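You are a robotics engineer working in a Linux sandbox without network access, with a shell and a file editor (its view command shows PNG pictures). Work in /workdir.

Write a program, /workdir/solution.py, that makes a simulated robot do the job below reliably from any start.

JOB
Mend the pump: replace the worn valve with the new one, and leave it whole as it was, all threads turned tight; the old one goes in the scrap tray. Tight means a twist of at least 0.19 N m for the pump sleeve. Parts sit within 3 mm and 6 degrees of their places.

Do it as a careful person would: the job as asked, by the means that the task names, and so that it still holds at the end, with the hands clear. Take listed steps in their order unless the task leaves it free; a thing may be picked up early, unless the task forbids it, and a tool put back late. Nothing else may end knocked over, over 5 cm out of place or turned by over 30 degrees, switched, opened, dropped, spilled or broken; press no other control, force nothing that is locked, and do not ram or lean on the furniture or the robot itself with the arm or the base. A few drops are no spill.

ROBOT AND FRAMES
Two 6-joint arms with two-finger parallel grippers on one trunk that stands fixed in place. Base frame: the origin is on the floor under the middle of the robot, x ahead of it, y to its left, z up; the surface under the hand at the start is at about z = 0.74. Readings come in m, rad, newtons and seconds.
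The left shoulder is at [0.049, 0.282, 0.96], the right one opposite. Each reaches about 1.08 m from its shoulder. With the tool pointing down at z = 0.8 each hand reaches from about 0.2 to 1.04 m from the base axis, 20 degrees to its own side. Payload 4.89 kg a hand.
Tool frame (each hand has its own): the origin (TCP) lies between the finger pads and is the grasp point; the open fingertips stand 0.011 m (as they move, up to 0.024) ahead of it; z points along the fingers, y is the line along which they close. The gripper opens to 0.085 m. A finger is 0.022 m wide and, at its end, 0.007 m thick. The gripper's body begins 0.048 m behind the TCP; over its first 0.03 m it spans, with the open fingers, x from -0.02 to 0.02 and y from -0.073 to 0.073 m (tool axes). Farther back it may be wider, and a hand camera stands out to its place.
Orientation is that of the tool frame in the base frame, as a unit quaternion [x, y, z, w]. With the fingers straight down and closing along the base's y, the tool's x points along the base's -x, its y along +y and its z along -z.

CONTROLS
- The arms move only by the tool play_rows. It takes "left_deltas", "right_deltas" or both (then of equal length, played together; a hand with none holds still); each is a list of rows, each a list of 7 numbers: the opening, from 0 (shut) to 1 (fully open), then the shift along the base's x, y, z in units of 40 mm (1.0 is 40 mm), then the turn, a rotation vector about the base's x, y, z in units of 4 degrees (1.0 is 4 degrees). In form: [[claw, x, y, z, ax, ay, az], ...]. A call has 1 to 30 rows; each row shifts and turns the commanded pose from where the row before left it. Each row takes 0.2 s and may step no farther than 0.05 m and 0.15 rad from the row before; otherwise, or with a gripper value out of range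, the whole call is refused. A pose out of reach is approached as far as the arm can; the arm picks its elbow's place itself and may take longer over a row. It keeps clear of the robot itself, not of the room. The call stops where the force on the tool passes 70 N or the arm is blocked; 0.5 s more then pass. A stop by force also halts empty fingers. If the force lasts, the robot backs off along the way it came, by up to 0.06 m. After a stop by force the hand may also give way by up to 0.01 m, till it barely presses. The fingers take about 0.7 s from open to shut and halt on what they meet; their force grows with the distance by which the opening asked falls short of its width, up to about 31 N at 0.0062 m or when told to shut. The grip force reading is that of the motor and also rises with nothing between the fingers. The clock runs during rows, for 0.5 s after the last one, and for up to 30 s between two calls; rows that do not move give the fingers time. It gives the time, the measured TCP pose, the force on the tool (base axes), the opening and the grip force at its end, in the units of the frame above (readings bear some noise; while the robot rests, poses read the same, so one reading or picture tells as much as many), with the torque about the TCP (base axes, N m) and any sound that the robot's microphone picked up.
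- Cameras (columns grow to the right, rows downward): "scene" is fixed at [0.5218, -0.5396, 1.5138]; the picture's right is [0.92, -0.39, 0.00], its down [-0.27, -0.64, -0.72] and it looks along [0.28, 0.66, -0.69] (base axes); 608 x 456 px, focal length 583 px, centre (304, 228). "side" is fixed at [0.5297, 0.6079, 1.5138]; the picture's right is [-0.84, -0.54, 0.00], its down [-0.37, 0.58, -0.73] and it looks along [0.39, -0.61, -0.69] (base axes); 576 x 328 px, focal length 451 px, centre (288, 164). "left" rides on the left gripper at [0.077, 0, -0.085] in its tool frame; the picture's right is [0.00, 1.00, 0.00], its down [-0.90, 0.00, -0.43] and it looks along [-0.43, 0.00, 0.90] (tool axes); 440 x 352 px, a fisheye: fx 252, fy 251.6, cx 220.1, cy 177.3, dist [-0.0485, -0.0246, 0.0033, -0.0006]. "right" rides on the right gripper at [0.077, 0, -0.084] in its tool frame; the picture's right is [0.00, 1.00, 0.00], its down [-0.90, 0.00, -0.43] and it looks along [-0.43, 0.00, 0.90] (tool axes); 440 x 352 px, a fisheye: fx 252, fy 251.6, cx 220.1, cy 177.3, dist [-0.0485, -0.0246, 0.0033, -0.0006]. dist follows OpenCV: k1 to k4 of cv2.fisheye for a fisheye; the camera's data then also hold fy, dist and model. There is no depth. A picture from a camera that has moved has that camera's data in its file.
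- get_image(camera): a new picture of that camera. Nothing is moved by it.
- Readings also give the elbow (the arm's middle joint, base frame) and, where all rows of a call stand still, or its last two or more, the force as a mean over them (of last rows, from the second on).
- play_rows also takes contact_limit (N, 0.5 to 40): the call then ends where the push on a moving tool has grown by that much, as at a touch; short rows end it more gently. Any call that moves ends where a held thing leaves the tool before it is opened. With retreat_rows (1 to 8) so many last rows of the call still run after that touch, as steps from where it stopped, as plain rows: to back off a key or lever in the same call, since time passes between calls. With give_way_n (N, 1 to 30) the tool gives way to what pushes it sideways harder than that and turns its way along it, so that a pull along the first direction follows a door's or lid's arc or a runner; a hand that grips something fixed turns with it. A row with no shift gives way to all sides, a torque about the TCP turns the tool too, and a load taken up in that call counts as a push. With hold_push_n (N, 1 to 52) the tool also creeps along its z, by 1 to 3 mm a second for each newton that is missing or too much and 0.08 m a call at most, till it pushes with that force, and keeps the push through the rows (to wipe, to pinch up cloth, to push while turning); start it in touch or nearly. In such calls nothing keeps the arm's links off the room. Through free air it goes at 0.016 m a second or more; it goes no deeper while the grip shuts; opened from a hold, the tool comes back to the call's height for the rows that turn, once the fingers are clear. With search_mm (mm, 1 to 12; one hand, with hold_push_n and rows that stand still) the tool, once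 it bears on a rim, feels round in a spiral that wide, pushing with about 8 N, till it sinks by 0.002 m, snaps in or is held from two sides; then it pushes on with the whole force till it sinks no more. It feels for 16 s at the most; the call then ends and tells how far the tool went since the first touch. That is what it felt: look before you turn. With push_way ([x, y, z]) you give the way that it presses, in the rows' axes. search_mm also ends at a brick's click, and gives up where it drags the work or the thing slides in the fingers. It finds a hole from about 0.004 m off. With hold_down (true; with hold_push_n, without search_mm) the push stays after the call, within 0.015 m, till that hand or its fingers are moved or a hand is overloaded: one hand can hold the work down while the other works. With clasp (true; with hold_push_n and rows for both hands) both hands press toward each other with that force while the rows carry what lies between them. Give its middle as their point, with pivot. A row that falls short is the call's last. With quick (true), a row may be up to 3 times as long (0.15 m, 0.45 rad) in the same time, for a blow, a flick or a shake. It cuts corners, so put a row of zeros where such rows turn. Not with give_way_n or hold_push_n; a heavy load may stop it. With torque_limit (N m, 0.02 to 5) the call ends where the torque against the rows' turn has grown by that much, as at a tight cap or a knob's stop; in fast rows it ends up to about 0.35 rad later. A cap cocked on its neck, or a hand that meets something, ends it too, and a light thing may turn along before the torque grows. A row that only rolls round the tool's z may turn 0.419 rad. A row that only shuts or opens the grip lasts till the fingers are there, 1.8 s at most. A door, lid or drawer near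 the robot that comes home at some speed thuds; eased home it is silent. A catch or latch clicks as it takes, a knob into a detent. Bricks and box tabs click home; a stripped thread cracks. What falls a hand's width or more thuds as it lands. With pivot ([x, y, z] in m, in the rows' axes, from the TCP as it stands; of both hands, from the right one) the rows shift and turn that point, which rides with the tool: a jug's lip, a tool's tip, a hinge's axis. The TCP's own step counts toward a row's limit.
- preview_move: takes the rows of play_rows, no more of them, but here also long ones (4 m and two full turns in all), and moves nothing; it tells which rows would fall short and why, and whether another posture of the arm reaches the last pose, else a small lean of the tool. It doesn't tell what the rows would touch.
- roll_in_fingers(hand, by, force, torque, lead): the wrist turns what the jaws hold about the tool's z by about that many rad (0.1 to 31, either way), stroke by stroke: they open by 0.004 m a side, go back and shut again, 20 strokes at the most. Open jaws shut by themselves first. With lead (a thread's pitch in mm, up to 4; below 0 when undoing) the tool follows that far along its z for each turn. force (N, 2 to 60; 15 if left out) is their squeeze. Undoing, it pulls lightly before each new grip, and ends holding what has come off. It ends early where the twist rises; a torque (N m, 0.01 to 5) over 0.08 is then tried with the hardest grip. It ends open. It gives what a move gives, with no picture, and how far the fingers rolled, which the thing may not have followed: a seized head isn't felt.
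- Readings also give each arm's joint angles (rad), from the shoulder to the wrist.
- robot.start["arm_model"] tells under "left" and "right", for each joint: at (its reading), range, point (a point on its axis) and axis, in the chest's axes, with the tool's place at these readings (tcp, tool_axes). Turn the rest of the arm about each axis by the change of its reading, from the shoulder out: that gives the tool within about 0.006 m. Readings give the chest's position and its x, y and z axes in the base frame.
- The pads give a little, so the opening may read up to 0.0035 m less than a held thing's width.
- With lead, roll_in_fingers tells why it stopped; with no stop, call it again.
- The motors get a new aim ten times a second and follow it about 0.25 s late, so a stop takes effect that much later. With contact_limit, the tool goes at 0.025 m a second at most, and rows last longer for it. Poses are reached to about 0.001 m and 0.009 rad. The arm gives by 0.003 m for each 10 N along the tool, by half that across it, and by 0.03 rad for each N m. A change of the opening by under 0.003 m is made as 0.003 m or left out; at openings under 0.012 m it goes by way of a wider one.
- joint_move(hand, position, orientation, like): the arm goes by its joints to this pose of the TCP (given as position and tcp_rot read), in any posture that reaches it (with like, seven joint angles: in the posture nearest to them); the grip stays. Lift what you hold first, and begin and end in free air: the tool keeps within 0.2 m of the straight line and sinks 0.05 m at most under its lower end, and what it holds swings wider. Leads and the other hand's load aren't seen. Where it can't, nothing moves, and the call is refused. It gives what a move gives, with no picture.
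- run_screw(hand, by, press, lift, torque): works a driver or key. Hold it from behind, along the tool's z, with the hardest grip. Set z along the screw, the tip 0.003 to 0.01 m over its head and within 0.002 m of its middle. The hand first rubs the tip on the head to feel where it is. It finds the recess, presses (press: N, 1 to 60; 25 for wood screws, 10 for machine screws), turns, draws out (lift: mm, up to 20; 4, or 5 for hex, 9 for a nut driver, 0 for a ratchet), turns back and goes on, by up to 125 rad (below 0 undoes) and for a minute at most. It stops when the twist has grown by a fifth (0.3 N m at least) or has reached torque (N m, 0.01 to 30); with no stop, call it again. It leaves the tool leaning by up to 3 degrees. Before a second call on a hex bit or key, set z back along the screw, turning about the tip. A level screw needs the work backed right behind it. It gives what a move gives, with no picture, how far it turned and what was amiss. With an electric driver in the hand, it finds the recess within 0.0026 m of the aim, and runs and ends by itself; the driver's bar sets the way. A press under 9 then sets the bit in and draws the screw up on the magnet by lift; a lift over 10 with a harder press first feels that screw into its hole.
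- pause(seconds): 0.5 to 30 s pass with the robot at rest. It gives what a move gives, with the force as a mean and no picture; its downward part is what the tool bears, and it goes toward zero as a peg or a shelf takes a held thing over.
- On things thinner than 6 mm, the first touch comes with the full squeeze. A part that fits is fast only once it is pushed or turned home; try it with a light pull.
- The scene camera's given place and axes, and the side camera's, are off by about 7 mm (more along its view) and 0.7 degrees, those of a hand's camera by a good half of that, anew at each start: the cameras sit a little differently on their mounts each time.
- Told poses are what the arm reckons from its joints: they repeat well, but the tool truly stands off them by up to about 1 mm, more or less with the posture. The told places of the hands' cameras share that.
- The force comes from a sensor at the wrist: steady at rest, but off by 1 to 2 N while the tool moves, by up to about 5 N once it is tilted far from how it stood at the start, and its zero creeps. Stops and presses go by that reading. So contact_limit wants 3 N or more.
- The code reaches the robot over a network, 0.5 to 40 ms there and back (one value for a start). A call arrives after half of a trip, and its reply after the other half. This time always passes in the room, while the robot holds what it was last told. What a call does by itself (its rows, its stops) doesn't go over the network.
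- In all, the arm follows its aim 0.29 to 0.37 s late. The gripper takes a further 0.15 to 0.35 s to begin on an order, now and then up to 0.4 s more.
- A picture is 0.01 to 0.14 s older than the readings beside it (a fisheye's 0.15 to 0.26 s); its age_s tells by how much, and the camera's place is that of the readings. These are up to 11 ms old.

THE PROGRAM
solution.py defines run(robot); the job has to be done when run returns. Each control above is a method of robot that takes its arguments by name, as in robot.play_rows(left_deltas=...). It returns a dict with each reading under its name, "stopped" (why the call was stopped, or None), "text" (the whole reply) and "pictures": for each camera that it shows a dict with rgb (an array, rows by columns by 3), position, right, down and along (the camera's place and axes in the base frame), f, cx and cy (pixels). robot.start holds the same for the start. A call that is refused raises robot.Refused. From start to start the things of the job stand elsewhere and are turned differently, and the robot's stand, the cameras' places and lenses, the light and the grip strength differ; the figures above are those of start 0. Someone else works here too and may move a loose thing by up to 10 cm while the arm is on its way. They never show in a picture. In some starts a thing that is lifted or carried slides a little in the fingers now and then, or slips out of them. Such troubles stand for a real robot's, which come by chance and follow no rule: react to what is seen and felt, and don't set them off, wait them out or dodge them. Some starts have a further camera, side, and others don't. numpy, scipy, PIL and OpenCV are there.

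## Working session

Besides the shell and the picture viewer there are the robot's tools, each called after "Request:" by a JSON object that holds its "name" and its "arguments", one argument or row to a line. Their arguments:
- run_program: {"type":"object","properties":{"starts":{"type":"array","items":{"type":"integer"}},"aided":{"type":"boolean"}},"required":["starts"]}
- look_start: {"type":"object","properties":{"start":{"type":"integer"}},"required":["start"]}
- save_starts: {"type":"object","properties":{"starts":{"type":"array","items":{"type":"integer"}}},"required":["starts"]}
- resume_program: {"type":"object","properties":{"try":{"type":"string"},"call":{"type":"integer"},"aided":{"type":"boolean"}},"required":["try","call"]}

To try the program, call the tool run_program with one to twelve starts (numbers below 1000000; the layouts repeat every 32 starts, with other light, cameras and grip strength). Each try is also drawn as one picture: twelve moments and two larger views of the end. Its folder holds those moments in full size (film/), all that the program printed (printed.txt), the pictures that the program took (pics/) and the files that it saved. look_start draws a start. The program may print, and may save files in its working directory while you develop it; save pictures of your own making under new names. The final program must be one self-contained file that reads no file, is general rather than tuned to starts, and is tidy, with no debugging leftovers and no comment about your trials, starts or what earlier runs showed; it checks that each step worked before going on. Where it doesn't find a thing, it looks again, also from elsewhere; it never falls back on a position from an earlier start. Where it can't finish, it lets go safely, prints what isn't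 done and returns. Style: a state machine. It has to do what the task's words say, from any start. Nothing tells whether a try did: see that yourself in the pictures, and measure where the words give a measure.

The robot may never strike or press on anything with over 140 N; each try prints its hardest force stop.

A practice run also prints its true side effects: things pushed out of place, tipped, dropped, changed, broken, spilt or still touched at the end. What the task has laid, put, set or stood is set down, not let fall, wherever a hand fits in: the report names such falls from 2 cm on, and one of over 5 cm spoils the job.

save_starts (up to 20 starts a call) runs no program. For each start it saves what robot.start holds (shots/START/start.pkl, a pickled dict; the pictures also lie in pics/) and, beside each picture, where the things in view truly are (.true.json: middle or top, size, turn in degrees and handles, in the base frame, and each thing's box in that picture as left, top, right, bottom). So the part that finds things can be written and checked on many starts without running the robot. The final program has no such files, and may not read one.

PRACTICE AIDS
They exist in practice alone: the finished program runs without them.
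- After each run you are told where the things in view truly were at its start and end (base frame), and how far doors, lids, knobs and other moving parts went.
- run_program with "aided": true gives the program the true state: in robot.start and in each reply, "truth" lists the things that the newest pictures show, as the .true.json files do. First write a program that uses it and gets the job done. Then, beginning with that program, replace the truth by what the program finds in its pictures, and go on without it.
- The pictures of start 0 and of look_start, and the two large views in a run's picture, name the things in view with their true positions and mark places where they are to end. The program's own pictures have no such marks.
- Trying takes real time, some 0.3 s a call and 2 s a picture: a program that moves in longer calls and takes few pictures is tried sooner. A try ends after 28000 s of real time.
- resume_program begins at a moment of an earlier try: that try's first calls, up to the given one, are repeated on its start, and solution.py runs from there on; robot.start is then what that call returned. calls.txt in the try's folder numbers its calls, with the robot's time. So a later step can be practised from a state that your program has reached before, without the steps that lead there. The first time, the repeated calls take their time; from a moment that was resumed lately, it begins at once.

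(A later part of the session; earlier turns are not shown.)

```bash
cd /workdir && ls && wc -l src/*.py && cat src/core.py
```

```text
dev
pics
runs
shots
solution.py
src
start0
view
  282 src/arm.py
  211 src/bench.py
  388 src/core.py
  408 src/job.py
 1289 total
"""Mend the carboy pump: swap its worn valve for the new one and put it together again.

The job is a state machine (Job). It keeps a model of the bench (Bench), which it fills
from pictures (View) and uses to plan clear moves for the arms (Arm).
"""
from collections import Counter
from dataclasses import dataclass, replace
from functools import lru_cache, partial
from itertools import chain, product

import cv2
import numpy as np
from scipy.spatial.transform import Rotation

TABLE_Z = 0.74
UP = np.array([0.0, 0.0, 1.0])
LEVEL = np.eye(3)


def turn(vector):
    return Rotation.from_rotvec(vector).as_matrix()


def unit(vectors):
    return vectors / np.linalg.norm(vectors, axis=-1, keepdims=True)


def heading(angle):
    return np.array([np.cos(angle), np.sin(angle), 0.0])


def tipped(yaw, tilt):
    """Axes whose z leans from the vertical by tilt, toward the heading yaw."""
    return turn(UP * yaw) @ turn([0, tilt, 0])


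def apart(a, b):
    """Distance in the table's plane."""
    return np.linalg.norm(np.asarray(a)[..., :2] - np.asarray(b)[..., :2], axis=-1)


def grid(*axes):
    return np.stack(np.meshgrid(*axes, indexing="ij"), -1).reshape(-1, len(axes))


def ring(radius, z, count=12):
    return np.array([radius * heading(2 * np.pi * k / count) + UP * z for k in range(count)])


def frame(half_x, half_y, z):
    """Points round a rectangle."""
    points = grid(*[np.linspace(-1, 1, 5)] * 2, [1])
    return points[np.abs(points[:, :2]).max(1) == 1] * [half_x, half_y, z]


# ------------------------------------------------------------------ shapes

def slab(half_x, half_y, corner, low, high, edge=0.0):
    """The signed distance to a box with rounded corners and edges."""
    def distance(p):
        a, b = np.abs(p[..., 0]) - half_x + corner, np.abs(p[..., 1]) - half_y + corner
        side = np.hypot(np.maximum(a, 0), np.maximum(b, 0)) + np.minimum(np.maximum(a, b), 0) - corner + edge
        lid = np.abs(p[..., 2] - (low + high) / 2) - (high - low) / 2 + edge
        return np.hypot(np.maximum(side, 0), np.maximum(lid, 0)) + np.minimum(np.maximum(side, lid), 0) - edge
    return distance


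def disc(radius, low, high, edge=0.0):
    return slab(radius, radius, radius, low, high, edge)


def wedge(half_x, half_y, ridge_y, height):
    """The signed distance to a block that narrows to a ridge along x."""
    def distance(p):
        y, z = p[..., 1] - ridge_y, p[..., 2] - height
        faces = [(side * y * height + z * run) / np.hypot(height, run) for side, run in ((1, half_y - ridge_y), (-1, half_y + ridge_y))]
        return np.max([*faces, -p[..., 2], np.abs(p[..., 0]) - half_x], axis=0)
    return distance


def hollow(outer, inner):
    return lambda p: np.maximum(outer(p), -inner(p))


@dataclass(eq=False)
class Solid:
    """A union of pieces at a place. Its origin is the middle of its foot; span is its bounding radius."""
    pieces: list
    height: float
    span: float
    place: np.ndarray = None
    axes: np.ndarray = None

    def at(self, place, axes=LEVEL):
        return replace(self, place=np.array(place, float), axes=axes)

    @property
    def axis(self):
        return self.axes[:, 2]

    @property
    def tilt(self):
        return np.arccos(np.clip(self.axis[2], -1, 1))

    @property
    def azimuth(self):
        return np.arctan2(self.axis[1], self.axis[0])

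    @property
    def standing(self):
        return self.tilt < 0.3

    @property
    def inverted(self):
        return self.tilt > np.pi - 0.3

    @property
    def lying(self):
        return not (self.standing or self.inverted)

    @property
    def middle(self):
        return self.place + self.axis * self.height / 2

    def distance(self, points):
        local = (points - self.place) @ self.axes
        return np.min([piece(local) for piece in self.pieces], axis=0)

    def miss(self, eye, rays, rounds=6):
        """The angle by which each ray passes the (convex) pieces; negative where it hits one."""
        start, ways = (eye - self.place) @ self.axes, rays @ self.axes
        best, rows, steps = np.full(len(rays), np.inf), np.arange(len(rays)), np.linspace(-1, 1, 7)
        for piece in self.pieces:
            depth, reach = rays @ (self.middle - eye), self.span
            for _ in range(rounds):
                depths = depth[:, None] + reach * steps
                values = piece(start + depths[..., None] * ways[:, None])
                nearest = values.argmin(1)
                depth, reach = depths[rows, nearest], reach / 3
            best = np.minimum(best, values[rows, nearest] / np.maximum(depth, 0.02))
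        return best


@dataclass(eq=False)
class Part:
    """A loose, round part of the pump."""
    name: str
    steps: list     # its outside as discs from the foot up: radius, height, rounding of the edges
    hem: float      # the lowest band of it, which mirrors the table and so doesn't show
    seat: float     # the height of its foot over the table, when it is in the pump
    width: float    # its width where it is gripped
    grip: float     # the height of that grip over its foot
    rim: float      # the opening at which the fingertips bear on its top
    colour: str = None

    def __post_init__(self):
        (self.radius, self.flange, _), (top_radius, self.height, _) = self.steps[0], self.steps[-1]
        pieces = [disc(radius, self.hem, height, edge) for radius, height, edge in self.steps]
        self.solid = Solid(pieces, self.height, np.hypot(self.radius, self.height / 2))
        self.hull = np.vstack([ring(radius, z, 16) for radius, height, _ in self.steps for z in (0, height)])
        self.lying_tilt = np.pi / 2 + np.arctan2(self.radius - top_radius, self.height - self.flange)

    def hold(self, solid):
        """The height of the grip over the foot and the width there; upside down, the part is taken by its foot."""
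        return (self.flange * 0.4, 2 * self.radius) if solid.inverted else (self.grip, self.width)

    def resting(self, spot, axes=LEVEL):
        """The part with its middle over a spot and its lowest point at that spot's height."""
        return self.solid.at(spot - axes[:, 2] * [1, 1, 0] * self.height / 2 - UP * (self.hull @ axes[2]).min(), axes)


VALVE_STEPS = [(0.013, 0.004, 0.0005), (0.005, 0.034, 0.0005)]
WORN = Part("worn valve", VALVE_STEPS, 0.002, 0.071, 0.010, 0.026, 0.0)
NEW = Part("new valve", VALVE_STEPS, 0.002, 0.071, 0.010, 0.026, 0.0, "red")
GUIDE = Part("valve guide", [(0.0195, 0.004, 0.0002), (0.0105, 0.028, 0.0005)], 0.0035, 0.075, 0.021, 0.021, 0.015)
BELLOWS = Part("pump bellows", [(0.0186, 0.046, 0.001)], 0.002, 0.079, 0.038, 0.026, 0.024)
PLUNGER = Part("pump plunger", [(0.023, 0.013, 0.001), (0.018, 0.034, 0.0015)], 0.001, 0.118, 0.0365, 0.021, 0.014, "blue")
SLEEVE = Part("pump sleeve", [(0.0284, 0.0255, 0.0015), (0.0271, 0.062, 0.003)], 0.001, 0.071, 0.056, 0.036, 0.043)

PLATE = Solid([slab(0.0542, 0.0742, 0.0025, 0, 0.018)], 0.018, 0.093)
BODY = Solid([disc(0.04, 0, 0.062, 0.004), disc(0.03, 0, 0.071), disc(0.0245, 0, 0.087)], 0.087, 0.06)
SPOUT = Solid([slab(0.066, 0.008, 0.008, 0, 0.075)], 0.075, 0.08)
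KNOB = Solid([disc(0.0178, 0, 0.019, 0.0015), disc(0.0189, -0.0001, 0.0001)], 0.019, 0.03)
TRAY = Solid([hollow(slab(0.065, 0.05, 0.01, 0, 0.022), slab(0.056, 0.041, 0.005, 0.004, 0.05))], 0.022, 0.085)
LEAFLET = Solid([wedge(0.22, 0.105, 0.057, 0.28)], 0.28, 0.3)
TRAY_FLOOR = 0.004
KNOB_FOOT = SLEEVE.seat + SLEEVE.height

# What should be seen where, for a thing standing at the origin: points and a score for each colour.
PUMP_LOOKS = [(ring(0.006, 0.142, 4), {"blue": 2}), (ring(0.012, 0.095, 4), {"pale": 1, "green": -2}),
              (ring(0.047, 0.018, 8), {"wood": 1, "green": -2}), (ring(0.11, 0, 8), {"green": 1})]
PLATE_LOOKS = [(frame(0.05, 0.07, 0.018), {"green": -1}), (frame(0.064, 0.084, 0.01), {"wood": -1})]
SPOUT_LOOKS = [(grid(np.arange(0.06, 0.11, 0.005), [0], [0.062]), {"pale": 1})]
TRAY_LOOKS = [(np.vstack([frame(0.058, 0.043, 0.02), frame(0.03, 0.02, 0.01)]), {"yellow": 1, "green": -1}),
              (frame(0.076, 0.061, 0.01), {"yellow": -1})]
LEAFLET_LOOKS = [(np.vstack([frame(0.2, 0.088, 0), [0, -0.092, 0] + grid(np.linspace(-0.2, 0.2, 5), [0.15], [0.26]),
                             [0, -0.092, 0] + grid(np.linspace(-0.2, 0.2, 5), [0.075], [0.13])]), {"pale": 0.5, "green": -2}),
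                 (frame(0.225, 0.11, 0), {"green": 1})]


def fingertip(width):
    """How far the fingertips stand ahead of the TCP at this opening."""
    return np.interp(width, [0.02, 0.038, 0.056, 0.07, 0.085], [0.024, 0.0225, 0.0196, 0.016, 0.011])


@lru_cache(maxsize=None)
def finger_spheres(width):
    """Both fingers as spheres (x, y, z, radius) in the tool frame."""
    tip = fingertip(width)
    finger = np.vstack([
        grid([-0.0073, 0, 0.0073], [width / 2 + 0.0036], tip - np.arange(0.0036, 0.04, 0.0055), [0.0038]),
        grid([-0.007, 0.007], [width / 2 + 0.009], [tip - 0.026, tip - 0.035], [0.007]),
        grid([-0.009, 0.009], [width / 2 + 0.016], [tip - 0.045], [0.012]),
        grid([-0.009, 0.009], [width / 3 + 0.032], [tip - 0.06], [0.012]),
        grid([-0.009, 0.009], [width / 5 + 0.044], [tip / 2 - 0.061], [0.013]),
        grid([-0.009, 0.009], [width / 12 + 0.054], [-0.075], [0.014]),
        grid([-0.009, 0.009], [0.014], [-0.066], [0.018])])
    return np.vstack([finger, finger * [1, -1, 1, 1]])


HAND_SPHERES = np.array([[0, 0, -0.1, 0.045], [0, 0, -0.14, 0.046], [0, 0, -0.18, 0.05], [0, 0, -0.24, 0.065],
                         [-0.045, 0, -0.11, 0.027], [0.055, 0, -0.115, 0.021], [0.083, 0, -0.097, 0.028]])
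CAMERA_PLACE, CAMERA_WAY = np.array([0.077, 0, -0.085]), np.array([-0.43, 0, 0.9])


# ------------------------------------------------------------------ pictures

class View:
    """A picture with its camera model and its pixels sorted by colour."""

    def __init__(self, picture, arm=None):
        self.rgb = picture["rgb"].astype(np.float32)
        self.size = np.array(self.rgb.shape[1::-1])
        self.focal = np.array([picture["f"], picture.get("fy", picture["f"])])
        self.centre = np.array([picture["cx"], picture["cy"]])
        self.angles = np.linspace(0, 1.3, 600)
        if picture.get("model") == "fisheye":
            self.radii = self.angles * np.polyval([*picture["dist"][::-1], 1], self.angles ** 2)
        else:
            self.radii = np.tan(self.angles)
        u, _, vt = np.linalg.svd([picture["right"], picture["down"], picture["along"]])
        self.told = np.array(picture["position"]), u @ vt
        self.eye, self.axes = self.pose(arm.mount if arm else np.zeros(6))
        self.hidden = self.blind_spots(arm)
        self.sort_colours()

    def pose(self, mount):
        """The camera's place and axes, given the error of its mount (shift and turn)."""
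        eye, axes = self.told
        return eye + mount[:3] @ axes, turn(mount[3:]) @ axes

    def project(self, points):
        q = (points - self.eye) @ self.axes.T
        off = np.hypot(q[..., 0], q[..., 1]) + 1e-9
        radius = np.interp(np.arctan2(off, q[..., 2]), self.angles, self.radii, right=50)
        return self.centre + self.focal * q[..., :2] * (radius / off)[..., None]

    def bearings(self, pixels):
        q = (pixels - self.centre) / self.focal
        radius = np.linalg.norm(q, axis=-1, keepdims=True) + 1e-9
        angle = np.interp(radius, self.radii, self.angles)
        return np.concatenate([q / radius * np.sin(angle), np.cos(angle)], -1)

    def rays(self, pixels):
        return self.bearings(pixels) @ self.axes

    def on_level(self, pixels, z):
        rays = self.rays(pixels)
        return self.eye + rays * (z - self.eye[2]) / np.minimum(rays[..., 2:], -1e-3)

    def sample(self, image, points):
        """The image's values where these points show; zero where they don't."""
        columns, rows = np.moveaxis(np.clip(np.rint(self.project(points)).astype(int), 0, self.size - 1), -1, 0)
        return image[rows, columns] * ~self.hidden[rows, columns]

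    def blind_spots(self, arm):
        """The pixels at the picture's rim and, for a hand's camera, behind the fingers."""
        def spot(pixel, radius, value):
            cv2.circle(mask, np.rint(pixel).astype(int).tolist(), round(radius), value, -1)

        mask = np.full(self.rgb.shape[:2], arm is not None, np.uint8)
        if arm:
            spot(self.centre, 0.9 * self.focal[0], 0)
            for *centre, radius in finger_spheres(arm.width):
                centre = arm.place + arm.axes @ centre
                spot(self.project(centre), self.focal[0] * radius / np.linalg.norm(centre - self.eye) + 3, 1)
        return np.pad(mask[3:-3, 3:-3], 3, constant_values=1) > 0

    def sort_colours(self):
        """Colours are taken relative to the table's green, which cancels the camera's cast."""
        smooth = np.log(cv2.GaussianBlur(self.rgb, (0, 0), 0.7) + 4)
        red, blue, light = smooth[..., 0] - smooth[..., 1], smooth[..., 2] - smooth[..., 1], smooth[..., 1]
        top = grid(np.arange(0.45, 1.15, 0.01), np.arange(-0.6, 0.6, 0.01), [TABLE_Z])
        samples = np.stack([self.sample(channel, top) for channel in (red, blue, light)], 1)
        green = samples[(samples[:, 0] < -0.12) & (samples[:, 1] < -0.03) & (samples[:, 1] > -0.55)]
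        table = np.median(green, axis=0) if len(green) > 20 else [-0.33, -0.26, 4.95]
        red, blue, light = red - table[0], blue - table[1], light - table[2]
        self.green = (red < 0.19) & (red > -0.16) & (np.abs(blue) < 0.17) & (red + blue < 0.22) & (light > -1.3)
        self.wood = (red > 0.43) & (red < 0.85) & (blue > -0.35) & (blue < -0.02) & (light > -0.85)
        self.yellow = (blue < np.clip(light - 0.3, -0.35, -0.2)) & (red > 0.2) & (light > -0.9)
        self.red = red > 0.95
        self.blue = (blue > 0.28) & (blue - red > 0.2)
        self.pale = (red > 0.2) & (red < 0.48) & (blue > -0.02) & (blue < 0.36) & (light > -0.6)
        self.ground = self.green | self.wood | self.yellow

    def pixels(self, mask, near=None):
        """The visible pixels of a mask, or only those about a solid."""
        pixels = np.argwhere(mask & ~self.hidden)[:, ::-1]
        return pixels[self.within(near, self.rays(pixels), 0.015)] if near else pixels

    def within(self, solid, rays, slack):
        offset = solid.middle - self.eye
        return rays @ unit(offset) > np.sqrt(max(0, 1 - (solid.span + slack) ** 2 / (offset @ offset)))

    def covered(self, solids, rays, slack=0.012):
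        """Which rays hit one of the solids, or pass it by less than an angle."""
        hit = np.zeros(len(rays), bool)
        for solid in solids:
            near = self.within(solid, rays, 0.01) & ~hit
            hit[near] = solid.miss(self.eye, rays[near], 4) < slack
        return hit

    def outline(self, inside, outside, near, others=()):
        """Bearings, finer than a pixel, of the border between two masks about a solid."""
        body = cv2.GaussianBlur(inside.astype(np.float32), (0, 0), 1.2)
        filled = (body > 0.5).astype(np.uint8)
        pixels = self.pixels(filled > cv2.erode(filled, cv2.getStructuringElement(cv2.MORPH_CROSS, (3, 3))), near)
        pixels = pixels[~self.covered(others, self.rays(pixels))]
        if not len(pixels):
            return np.zeros((0, 3))
        x, y = pixels.T
        outward = unit(np.stack([body[y, x - 1] - body[y, x + 1], body[y - 1, x] - body[y + 1, x]], 1) + 1e-9)
        steps = np.linspace(-2.5, 3.5, 13)
        across = (pixels[:, None] + steps[:, None] * outward[:, None]).astype(np.float32)
        backed = cv2.remap((outside & ~self.hidden).astype(np.uint8), across[:, -2:], None, cv2.INTER_NEAREST).all(1)
        colours = cv2.remap(self.rgb, across, None, cv2.INTER_LINEAR)
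        colours -= colours[:, -2:].mean(1, keepdims=True)
        change = colours[:, :2].mean(1, keepdims=True)
        share = np.clip((colours * change).sum(-1) / ((change ** 2).sum(-1) + 1), 0, 1)
        depth = steps[0] - 0.25 + 0.5 * share.sum(1)
        return self.bearings(pixels + depth[:, None] * outward)[backed]

    def errors(self, solid, outline, mount=None):
        """How many pixels each point of an outline lies outside the solid."""
        eye, axes = (self.eye, self.axes) if mount is None else self.pose(mount)
        return solid.miss(eye, outline @ axes) * self.focal[0]


def solve(errors, spread, scales):
    """Robust least squares. errors(x) gives pixels; x is expected within about +-spread of zero."""
    spread = np.array(spread, float)
    x, size = np.zeros(len(spread)), len(spread)
    for scale in scales:
        now = errors(x * spread)
        slopes = np.stack([(errors((x + 0.05 * step) * spread) - now) / 0.05 for step in np.eye(size)], 1)
        weighted = slopes.T / (1 + (now / scale) ** 2) ** 2 / 4
        x -= np.linalg.solve(weighted @ slopes + np.eye(size), weighted @ now + x)
    return x * spread


def posed(points, poses):
    """A thing's points for each of its poses (x, y, yaw) on the table."""
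    (x, y, z), cos, sin = points.T, np.cos(poses[:, 2:]), np.sin(poses[:, 2:])
    return np.stack(np.broadcast_arrays(poses[:, :1] + cos * x - sin * y, poses[:, 1:2] + sin * x + cos * y, TABLE_Z + z), -1)


def vote(views, looks, poses):
    """For each pose, how well the views agree with a thing's looks."""
    total = np.zeros(len(poses))
    for points, scores in looks:
        world = posed(points, poses)
        for view in views:
            total += view.sample(sum(score * getattr(view, colour) for colour, score in scores.items()), world).mean(1)
    return total


def best_pose(views, solid, looks, poses, step, yaw_step, least):
    """The solid at the place, near one of the poses, that suits its looks best; None if no view scores enough."""
    if not len(poses):
        return None
    for shrink in (2, 4, 8, 16):
        scores = vote(views, looks, poses)
        ties = poses[scores > scores.max() - 1e-6]
        best = ties[np.argmin(apart(ties, ties.mean(0)))]
        poses = best + grid(*[np.arange(-3, 4)] * 3) * [step, step, yaw_step] / shrink
    if max(vote([view], looks, best[None])[0] for view in views) < least:
        return None
    return solid.at([*best[:2], TABLE_Z], turn(UP * best[2]))
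```

```bash
cd /workdir && cat src/bench.py
```

```text
# ------------------------------------------------------------------ the bench

class Bench:
    """What is known to stand where."""
    CELL = 0.01
    XS, YS = np.arange(0.25, 1.5, CELL), np.arange(-0.9, 0.9, CELL)
    CELLS = grid(XS, YS, [TABLE_Z])

    def __init__(self):
        self.seen_bare = np.zeros(len(self.CELLS), bool)
        self.pump = self.plate = self.spout = self.tray = self.leaflet = None
        self.stack = [WORN, GUIDE, BELLOWS, PLUNGER, SLEEVE]
        self.loose, self.avoid = {}, []

    def seated(self, part):
        return part.solid.at(self.pump + UP * part.seat)

    def stack_top(self):
        return TABLE_Z + max([BODY.height] + [part.seat + part.height for part in self.stack])

    def uprights(self, skip=None):
        """All that stands up from the ground, which is the table, the plate and the tray."""
        solids = [self.leaflet, self.spout] + [solid for part, solid in self.loose.items() if part is not skip]
        if self.pump is not None:
            solids += [BODY.at(self.pump)] + [self.seated(part) for part in self.stack if part is not skip]
        return [solid for solid in solids if solid]

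    def obstacles(self, skip=None):
        return self.uprights(skip) + [solid for solid in (self.plate, self.tray) if solid]

    def note_bare(self, view):
        self.seen_bare |= view.sample(view.green, self.CELLS)

    def maps(self):
        """For each cell, how far it lies inside the bare table top, and inside the table's edge."""
        bare = self.seen_bare.reshape(len(self.XS), len(self.YS)).astype(np.uint8)
        bare = cv2.morphologyEx(bare, cv2.MORPH_OPEN, np.ones((5, 5), np.uint8))
        _, labels = cv2.connectedComponents(bare)
        bare = (labels == 1 + np.bincount(labels.ravel(), minlength=2)[1:].argmax()).astype(np.uint8)
        top = np.zeros_like(bare)
        if bare.any():
            cv2.fillConvexPoly(top, cv2.convexHull(cv2.findNonZero(bare)), 1)
        return [self.CELL * cv2.distanceTransform(np.pad(mask, 1), cv2.DIST_L2, 3)[1:-1, 1:-1] for mask in (bare, top)]

    def on_table(self, points):
        index = np.rint((points[..., :2] - self.CELLS[0, :2]) / self.CELL).astype(int)
        index = np.clip(index, 0, [len(self.XS) - 1, len(self.YS) - 1])
        return self.maps()[1][index[..., 0], index[..., 1]] > 1.5 * self.CELL

    def free_spots(self, arm, skip=None):
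        """Spots of bare table with room round them, the handiest first."""
        bare, top = (distances.ravel() for distances in self.maps())
        spots = self.CELLS[(bare > 0.05) & (top > 0.08)]
        room = np.min([solid.distance(spots + UP * 0.01) - (0.04 if solid is self.leaflet else 0)
                       for solid in self.obstacles(skip)], axis=0)
        reach = apart(spots, arm.base)
        cost = apart(spots, self.pump) + 3 * np.maximum(reach - 0.8, 0) + 3 * np.maximum(0.55 - reach, 0)
        order = np.argsort(cost + 6 * np.maximum(0.08 - room, 0))
        chosen = list(self.avoid)
        for spot in spots[order[room[order] > 0.05]]:
            if all(apart(spot, other) > 0.04 for other in chosen):
                chosen.append(spot)
            if len(chosen) == len(self.avoid) + 5:
                break
        return chosen[len(self.avoid):]

    def find_furniture(self, views, keep_pump=False):
        """Place the pump, the tray and the leaflet, as far as the views show them."""
        def candidates(foot, step, yaws):
            poses = grid(np.arange(0.35, 1.4, step), np.arange(-0.8, 0.8, step), yaws)
            return poses[self.on_table(posed(foot, poses)).all(1)]

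        body = best_pose(views, BODY, PUMP_LOOKS, candidates(ring(0.03, 0, 4), 0.012, [0.0]), 0.012, 0, 2.8)
        if body:
            self.pump = self.pump if keep_pump else body.place
            poses = candidates(ring(0.03, 0, 4), 0.025, np.arange(0, np.pi, 0.5))
            self.tray = best_pose(views, TRAY, TRAY_LOOKS, poses, 0.025, 0.5, 0.45)
            poses = candidates(grid([-0.16, 0.16], [-0.06, 0.03], [0]), 0.03, np.arange(0, 2 * np.pi, 0.15))
            facing = apart(posed(np.array([[0, -0.1, 0]]), poses)[:, 0], self.pump) < apart(poses, self.pump)
            self.leaflet = best_pose(views, LEAFLET, LEAFLET_LOOKS, poses[facing], 0.03, 0.15, 0.5)

    def find_tray(self, view):
        """Place the tray anew, near where it was; tell whether the view shows it."""
        poses = self.tray.place * [1, 1, 0] + grid(*[np.arange(-0.16, 0.161, 0.02)] * 2, np.arange(0, np.pi, 0.4))
        tray = best_pose([view], TRAY, TRAY_LOOKS, poses, 0.02, 0.4, 0.35)
        self.tray = tray or self.tray
        return tray is not None

    def measure_pump(self, views, arm):
        """Fit the pump's axis and the error of the camera's mount together; tell whether they fit."""
        pump = self.pump
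        knob = KNOB.at(pump + UP * KNOB_FOOT)
        plate = best_pose(views, PLATE, PLATE_LOOKS, grid(pump[:1], pump[1:2], np.arange(0, np.pi, 0.1)), 0.004, 0.1, -np.inf)
        outlines = [(view, view.outline(view.blue, ~view.blue, knob)[::2], view.outline(view.wood, view.green, plate)[::3])
                    for view in views]

        def solids(x):
            return knob.at(knob.place + [*x[6:8], 0]), plate.at(pump + [*x[6:8], 0] + [*x[8:10], 0], plate.axes @ turn(UP * x[10]))

        def errors(x):
            return np.concatenate([view.errors(solid, outline, x[:6])
                                   for view, *both in outlines for solid, outline in zip(solids(x), both)])

        x = solve(errors, [0.004] * 3 + [0.008] * 3 + [0.01] * 2 + [0.002] * 2 + [0.1], [30, 15, 8, 4, 2, 1.5, 1, 1, 1])
        fitting = np.abs(errors(x)) < 1
        knob, self.plate = solids(x)
        self.pump = knob.place - UP * KNOB_FOOT
        if fitting.sum() < 60 * len(views) or fitting.mean() < 0.7:
            return False
        arm.mount = x[:6]
        for view in views:
            view.eye, view.axes = view.pose(arm.mount)
        yaws = np.arange(-np.pi, np.pi, 0.02)
        yaw = yaws[np.argmax(vote(views, SPOUT_LOOKS, grid(self.pump[:1], self.pump[1:2], yaws)))]
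        self.spout = SPOUT.at(self.pump + 0.066 * heading(yaw), turn(UP * yaw))
        return True

    def strays(self, view, part):
        """Where the view shows a patch that may be the part and that nothing else explains."""
        odd = cv2.morphologyEx((~view.ground).astype(np.uint8), cv2.MORPH_OPEN, np.ones((3, 3), np.uint8))
        pixels = view.pixels(odd > 0)
        level = TABLE_Z + part.height / 3
        pixels = pixels[self.on_table(view.on_level(pixels, level))]
        pixels = pixels[~view.covered(self.uprights(part), view.rays(pixels))]
        odd[:] = 0
        odd[pixels[:, 1], pixels[:, 0]] = 1
        _, labels, stats, centres = cv2.connectedComponentsWithStats(cv2.morphologyEx(odd, cv2.MORPH_OPEN, np.ones((3, 3), np.uint8)))
        found = []
        for label in 1 + np.flatnonzero(stats[1:, cv2.CC_STAT_AREA] > 15):
            middle = view.on_level(centres[label], level)
            area = stats[label, cv2.CC_STAT_AREA] * (np.linalg.norm(middle - view.eye) / view.focal[0]) ** 2
            size = area / (np.pi * part.radius ** 2)
            if 0.35 < size < 3 and self.right_colour(view, labels == label, part):
                found.append((abs(np.log(size / 1.3)), middle))
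        return [middle for _, middle in sorted(found, key=lambda pair: pair[0])]

    @staticmethod
    def right_colour(view, where, part):
        return all((getattr(view, colour)[where].mean() > 0.3) == (colour == part.colour) for colour in ("red", "blue"))

    def fit_part(self, views, part, guesses, spread):
        """The best of the guesses, fitted to the part's outline in the views, or None if none fits.

        spread tells how far a guess may be off: across the table, in height, in azimuth and in tilt.
        """
        others = self.uprights(part)
        outlines = [(view, view.outline(~view.ground, view.ground, guesses[0], others)) for view in views]
        if min(len(outline) for _, outline in outlines) < 20:
            return None

        def errors(solid):
            return np.concatenate([view.errors(solid, outline) for view, outline in outlines])

        def fitted(guess):
            def moved(x):
                axes = tipped(guess.azimuth + x[3], guess.tilt + x[4])
                return guess.at(guess.middle + x[:3] - axes[:, 2] * part.height / 2, axes)
            return moved(solve(lambda x: errors(moved(x)), [spread[0], *spread], [12, 6, 3, 2, 1.5, 1, 1]))

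        grounded = [solid for guess in guesses if abs((solid := fitted(guess)).middle[2] - guess.middle[2]) < 0.008]
        best = min(grounded, key=lambda solid: np.minimum(np.abs(errors(solid)), 3).sum(), default=None)
        return best if best and all(self.agrees(view, part, best) for view in views) else None

    def agrees(self, view, part, solid):
        """Whether the part, placed so, fills its place in the view and has ground round it."""
        pixels = view.pixels(np.indices(view.hidden.shape).sum(0) % 2 == 0, solid)
        pixels = pixels[~view.covered(self.uprights(part), view.rays(pixels))]
        errors = solid.miss(view.eye, view.rays(pixels), 4) * view.focal[0]
        inside, around = (tuple(pixels[chosen, ::-1].T) for chosen in (errors < -1, (errors > 2) & (errors < 5)))
        if min(len(inside[0]), len(around[0])) < 15:
            return False
        return view.ground[inside].mean() < 0.3 and view.ground[around].mean() > 0.65 and self.right_colour(view, inside, part)

    def track(self, view, part):
        """Place the part anew, near where it was; tell whether the view shows it there."""
        known = self.loose[part]
        solid = self.fit_part([view], part, [known], [0.004, 1e-5, 0.1 if known.lying else 1e-4, 1e-4])
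        if solid:
            self.loose[part] = solid
        return solid is not None

    def identify(self, views, part, middle):
        """Place the part near a point, standing, lying or upside down; tell whether it is there."""
        spot = np.array([*middle[:2], self.ground_height(middle)])
        postures = [(0, 0)] + [(0, np.pi)] * (part is not BELLOWS) + [(k * np.pi / 4, part.lying_tilt) for k in range(8)]
        solid = self.fit_part(views, part, [part.resting(spot, tipped(*posture)) for posture in postures], [0.01, 0.005, 0.4, 0.1])
        if solid and not solid.lying:
            spot = np.array([*solid.middle[:2], self.ground_height(solid.middle)])
            upright = part.resting(spot, tipped(0, np.pi * round(solid.tilt / np.pi)))
            solid = self.fit_part(views[-1:], part, [upright], [0.004, 1e-5, 1e-4, 1e-4]) or solid
        if solid:
            self.loose[part] = solid
        return solid is not None

    def ground_height(self, point):
        if self.plate.distance(np.array([*point[:2], self.plate.middle[2]])) < 0:
            return TABLE_Z + PLATE.height
        return TABLE_Z + (TRAY_FLOOR if self.in_tray(point, 0) else 0)

    def in_tray(self, point, slack):
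        return (np.abs((point - self.tray.place) @ self.tray.axes)[:2] < np.array([0.056, 0.041]) - slack).all()

    def scrapped(self):
        return WORN in self.loose and self.in_tray(self.loose[WORN].middle, 0)

    def gone(self, view):
        """The loose parts in whose places the view shows bare table."""
        return [part for part, solid in self.loose.items()
                if view.sample(view.green, solid.middle + ring(0.004, 0, 6)).all()]
```

```bash
cd /workdir && cat src/arm.py
```

```text
# ------------------------------------------------------------------ the arms

FULL_OPENING, FULL_STRETCH = 0.085, 0.805
ROW_TIME = 0.2
FREE_SPEED, CARRY_SPEED = 0.2, 0.1
TOUCH = 4.0
HOVER = 0.06
THREAD_PITCH = 0.003


class Setback(Exception):
    """A step didn't go as planned."""


@dataclass(eq=False)
class Pose:
    """A pose of the tool. Its fingers close along a level line; it leans about that line."""
    place: np.ndarray
    yaw: float = 0.0
    lean: float = 0.0

    def __post_init__(self):
        self.axes = tipped(self.yaw, self.lean) * [-1, 1, -1]

    def shifted(self, shift):
        return Pose(self.place + shift, self.yaw, self.lean)

    def raised(self, height):
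        return self.shifted(UP * height)

    def line_to(self, goal, step, angle):
        count = int(np.ceil(max(np.linalg.norm(goal.place - self.place) / step,
                                np.hypot(goal.yaw - self.yaw, goal.lean - self.lean) / angle, 1)))
        return [Pose(self.place + k * (goal.place - self.place), self.yaw + k * (goal.yaw - self.yaw),
                     self.lean + k * (goal.lean - self.lean)) for k in np.arange(1, count + 1) / count]


class Arm:
    """One arm: its readings, its reach and its plain moves."""

    def __init__(self, robot, side):
        self.robot, self.side, self.sign = robot, side, 1 if side == "left" else -1
        self.base = np.add(robot.start["arm_model"][side]["point"][0], robot.start["chest position"])
        self.rest = Pose(np.array([0.45, 0.38 * self.sign, 1.16]), 0.0, -0.3)
        self.mount = np.zeros(6)
        self.held = self.held_width = self.in_hand = None
        self.read(robot.start)
        self.opening = FULL_OPENING

    def read(self, reply):
        def reading(name):
            return np.array(reply[f"{self.side}_{name}"])

        self.place, self.axes = reading("position"), Rotation.from_quat(reading("tcp_rot")).as_matrix()
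        self.width, self.twist = float(reading("gripper_width")), reading("ft_torque") @ self.axes[:, 2]
        self.stopped = reply.get("stopped") or ""
        joints = reading("joint angles")
        yaw = np.arctan2(-self.axes[0, 1], self.axes[1, 1])
        yaw += 2 * np.pi * round((self.sign * (joints[-1] - joints[0]) - yaw) / (2 * np.pi))
        self.pose = Pose(self.place, yaw, np.arctan2(-self.axes[:, 2] @ heading(yaw), -self.axes[2, 2]))

    def play(self, rows, **options):
        rows = [[self.opening / FULL_OPENING, *map(float, row)] for row in rows]
        self.read(self.robot.play_rows(**{f"{self.side}_deltas": rows}, **options))
        if self.held and self.width < self.held_width - 0.004:
            self.held = None
            raise Setback("a part slipped out of the fingers")

    def wait(self, rows=2):
        self.play([np.zeros(6)] * rows)

    def move(self, goal, speed=None, **options):
        """Go straight to a pose; tell whether the way was free."""
        speed = speed or (CARRY_SPEED if self.held else FREE_SPEED)
        place, axes, rows = self.place, self.axes, []
        for pose in self.pose.line_to(goal, speed * ROW_TIME, 0.11):
            rows.append([*(pose.place - place) / 0.04, *Rotation.from_matrix(pose.axes @ axes.T).as_rotvec(degrees=True) / 4])
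            place, axes = pose.place, pose.axes
        for first in range(0, len(rows), 30):
            self.play(rows[first:first + 30], **options)
            if self.stopped:
                return False
        if np.linalg.norm(goal.place - self.place) > 0.008:
            raise Setback("the arm fell short of its aim")
        return True

    def go(self, goal, speed=None):
        if not self.move(goal, speed):
            raise Setback("the arm was stopped on its way")

    def feel_down(self, pose, beyond=0.006):
        """Sink to a pose and a little beyond; return how far over it the hand touched, or None."""
        for height, speed in ((0.035, 0.025), (0.018, 0.02), (0.007, 0.015), (-beyond, 0.006)):
            if self.place[2] > pose.place[2] + height + 0.002 and not self.move(pose.raised(height), speed, contact_limit=TOUCH):
                return self.place[2] - pose.place[2]
        return None

    def feel_round(self):
        """Let a held part that bears on a rim feel for its way in; tell whether it sank."""
        height = self.place[2]
        self.play([np.zeros(6)] * 2, hold_push_n=2 * TOUCH, search_mm=5)
        sank = height - self.place[2] > 0.002
        self.go(self.pose.raised(0.003), 0.015)
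        return sank

    def set_opening(self, opening):
        opening = min(max(opening, 0), FULL_OPENING)
        if abs(opening - self.opening) > 0.002 or abs(opening - self.width) > 0.004:
            self.opening = opening
            self.wait(1)

    def take(self, part, solid):
        """Shut the fingers on a part that stands so; tell whether they found its width."""
        self.set_opening(0)
        self.wait(1)
        if abs(self.width - part.hold(solid)[1]) > 0.003:
            return False
        self.note_hold(part, solid)
        return True

    def note_hold(self, part, solid):
        """Keep the part's pose in the tool frame; the pads square and centre it between them."""
        axis = solid.axis @ self.axes
        self.held, self.held_width = part, self.width
        self.in_hand = part.solid.at((solid.place - self.place) @ self.axes * [1, 0, 1], tipped(0, np.arctan2(axis[0], axis[2])))

    def withdraw(self):
        """Let go of whatever the fingers hold and rise clear of it, as far as the arm reaches."""
        self.held = None
        self.set_opening(self.width + 0.025)
        self.wait(1)
        for height in (HOVER, HOVER / 2):
            if self.links(self.pose.raised(height)) is not None:
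                return self.go(self.pose.raised(height))

    def roll(self, by, torque):
        """Turn what lies between the jaws along its thread; return why that ended."""
        self.held = None
        self.read(self.robot.roll_in_fingers(hand=self.side, by=by, force=30, lead=np.sign(by) * THREAD_PITCH * 1000, torque=torque))
        return self.stopped

    def wring(self, torque):
        """Grip and turn clockwise in small steps, up to a torque; return the twist reached."""
        self.wait()
        slack = self.twist
        self.set_opening(0)
        for _ in range(12):
            self.play([[0, 0, 0, 0, 0, -0.2]] * 2 + [np.zeros(6)] * 2)
            if slack - self.twist > torque:
                break
        return slack - self.twist

    def look(self):
        self.wait()
        return View(self.robot.get_image(camera=self.side)["pictures"][self.side], self)

    def links(self, pose, stretch=FULL_STRETCH):
        """The wrist and forearm as spheres, or None where the arm can't take this pose."""
        way = pose.axes[:, 2]
        wrist = pose.place - 0.242 * way - self.base
        radius = np.hypot(*wrist[:2])
        if radius < 0.22:
            return None
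        azimuth = np.arctan2(wrist[1], wrist[0]) + self.sign * np.arcsin(0.133 / radius)
        across = heading(azimuth + np.pi / 2)
        if abs(way @ across) > 0.9 or abs(pose.yaw - azimuth) > 2.75:
            return None
        bend = wrist - 0.1 * unit(np.cross(way, across))
        end = bend + self.sign * 0.133 * across
        length = np.linalg.norm(end)
        if not 0.22 < length < stretch:
            return None
        along = (length ** 2 + 0.425 ** 2 - 0.392 ** 2) / (2 * length)
        elbow = unit(end) * along + np.cross(unit(end), across) * np.sqrt(0.425 ** 2 - along ** 2)
        centres = np.vstack([np.linspace(bend, end, 3), np.linspace(end, elbow, 8)[1:]])
        return np.column_stack([self.base + centres, [0.065] * 3 + [0.055] * 7])

    def room(self, pose, opening, solids, load=()):
        """The least gap between the solids and the arm with its load; negative if it hits them or the table, or can't reach."""
        links = self.links(pose)
        if links is None:
            return -1.0
        spheres = np.vstack([finger_spheres(round(opening, 3)), HAND_SPHERES, *[[*point, 0] for point in load]])
        spheres[:, :3] = pose.place + spheres[:, :3] @ pose.axes.T
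        spheres = np.vstack([spheres, links])
        if (spheres[:, 2] - spheres[:, 3])[spheres[:, 3] > 0].min() < TABLE_Z + 0.001:
            return -1.0
        return min([1.0] + [(solid.distance(spheres[:, :3]) - spheres[:, 3]).min() for solid in solids])

    def travel(self, goal, bench, opening=None):
        """Go to a pose over the lowest way that is clear of all on the bench."""
        opening = self.opening if opening is None else opening
        solids = bench.obstacles(self.held)
        load = self.in_hand.place + self.held.hull @ self.in_hand.axes.T if self.held else ()

        def room(pose):
            return self.room(pose, self.width if self.held else max(opening, self.width), solids, load)

        def over(pose, z, stretch):
            pose = pose.raised(z - pose.place[2])
            for _ in range(25):
                if self.links(pose, stretch) is not None:
                    break
                pose = pose.shifted(0.01 * unit((self.base - pose.place) * [1, 1, 0]))
            return pose

        def clear(way, gap):
            first, last = min(gap, room(self.pose) - 0.003), np.clip(room(goal) - 0.004, 0, gap)
            leasts = [first, gap, last] if len(way) > 2 else [last]
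            return all(room(pose) >= least for a, b, least in zip(way, way[1:], leasts) for pose in a.line_to(b, 0.015, 0.15))

        heights = np.arange(max(self.place[2], goal.place[2]), 1.26, 0.02)
        ways = (way for gap, stretch in product((0.015, 0.005), (FULL_STRETCH, 0.76, 0.7))
                for way in chain([[self.pose, goal]], ([self.pose, over(self.pose, z, stretch), over(goal, z, stretch), goal] for z in heights))
                if clear(way, gap))
        way = next(ways, None)
        if way is None:
            raise Setback("there is no clear way for the arm")
        if len(way) > 2:
            self.go(way.pop(1))
        if not self.held:
            self.opening = min(opening, FULL_OPENING)
        for pose in way[1:]:
            self.go(pose)


# ------------------------------------------------------------------ grips and releases

YAWS = sorted(np.radians(np.arange(-210, 211, 15)), key=abs)
LEANS = np.radians([0, -10, 10, -20, 20, -30, 30, -40, 40, -50, 50, -60, 60])
MOST_LEAN = np.radians(68)
MARGINS = (0.012, 0.0015)
BITE = 0.006


def fits(arm, pose, width, solids, margin):
    """Whether the hand, shut and open, has room at a pose and can come down on it."""
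    return (arm.links(pose, FULL_STRETCH - margin) is not None and arm.links(pose.raised(HOVER + 0.01)) is not None
            and all(arm.room(pose, min(opening, FULL_OPENING), solids) > margin for opening in (width + 0.025, width)))


def grips(arm, bench, part, solid, leans=LEANS):
    """The poses in which the hand can take a part, the roomiest and plainest first."""
    height, width = part.hold(solid)
    solids = bench.obstacles(part)
    flange = replace(solid, pieces=solid.pieces[:1]) if width < 2 * part.radius - 0.004 else None
    fingers = finger_spheres(width)
    yaws = solid.azimuth + np.pi * np.arange(-2, 3) if solid.lying else YAWS
    plain_lean = 0.35 if solid.lying else 0.7 if solid.inverted else 0.0
    choices = sorted(((yaw, lean) for yaw in yaws for lean in leans), key=lambda c: abs(c[0]) + 5 * abs(abs(c[1]) - plain_lean))
    floor = bench.ground_height(solid.middle) + 0.002
    for margin in MARGINS:
        for yaw, lean in choices:
            axes = Pose(solid.place, yaw, lean).axes
            for higher in (0, 0.003, 0.006):
                place = solid.place + solid.axis * (height + higher) - axes[:, 2] * (fingertip(width) - BITE)
                centres = place + fingers[:, :3] @ axes.T
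                lift = UP * max(0, floor - (centres[:, 2] - fingers[:, 3]).min())
                if not flange or (flange.distance(centres + lift) - fingers[:, 3]).min() > 0.0007:
                    pose = Pose(place + lift, yaw, lean)
                    if fits(arm, pose, width, solids, margin):
                        yield pose
                    break


def release_pose(arm, bench, part, in_hand, width, margins, spots, tilt=0.0, askew=(0.0,)):
    """A pose in which the hand rests the part on one of the spots with this tilt, or None.

    askew lists by how much the tilt may fall short, for the part to settle by itself.
    """
    solids = bench.obstacles(part)
    pitch = np.arctan2(-in_hand.axis[0], -in_hand.axis[2])
    exact = min(((sign * tilt - pitch + np.pi) % (2 * np.pi) - np.pi for sign in (1, -1)), key=abs)
    leans = [lean for lean in exact - np.sign(exact) * np.minimum(askew, abs(exact)) if abs(lean) < MOST_LEAN]
    for margin, lean, spot, yaw in product(margins, leans, spots, YAWS):
        axes = Pose(spot, yaw, lean).axes
        pose = Pose(part.resting(spot, axes @ in_hand.axes).place - axes @ in_hand.place, yaw, lean)
        if fits(arm, pose, width, solids, margin):
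            return pose
    return None
```

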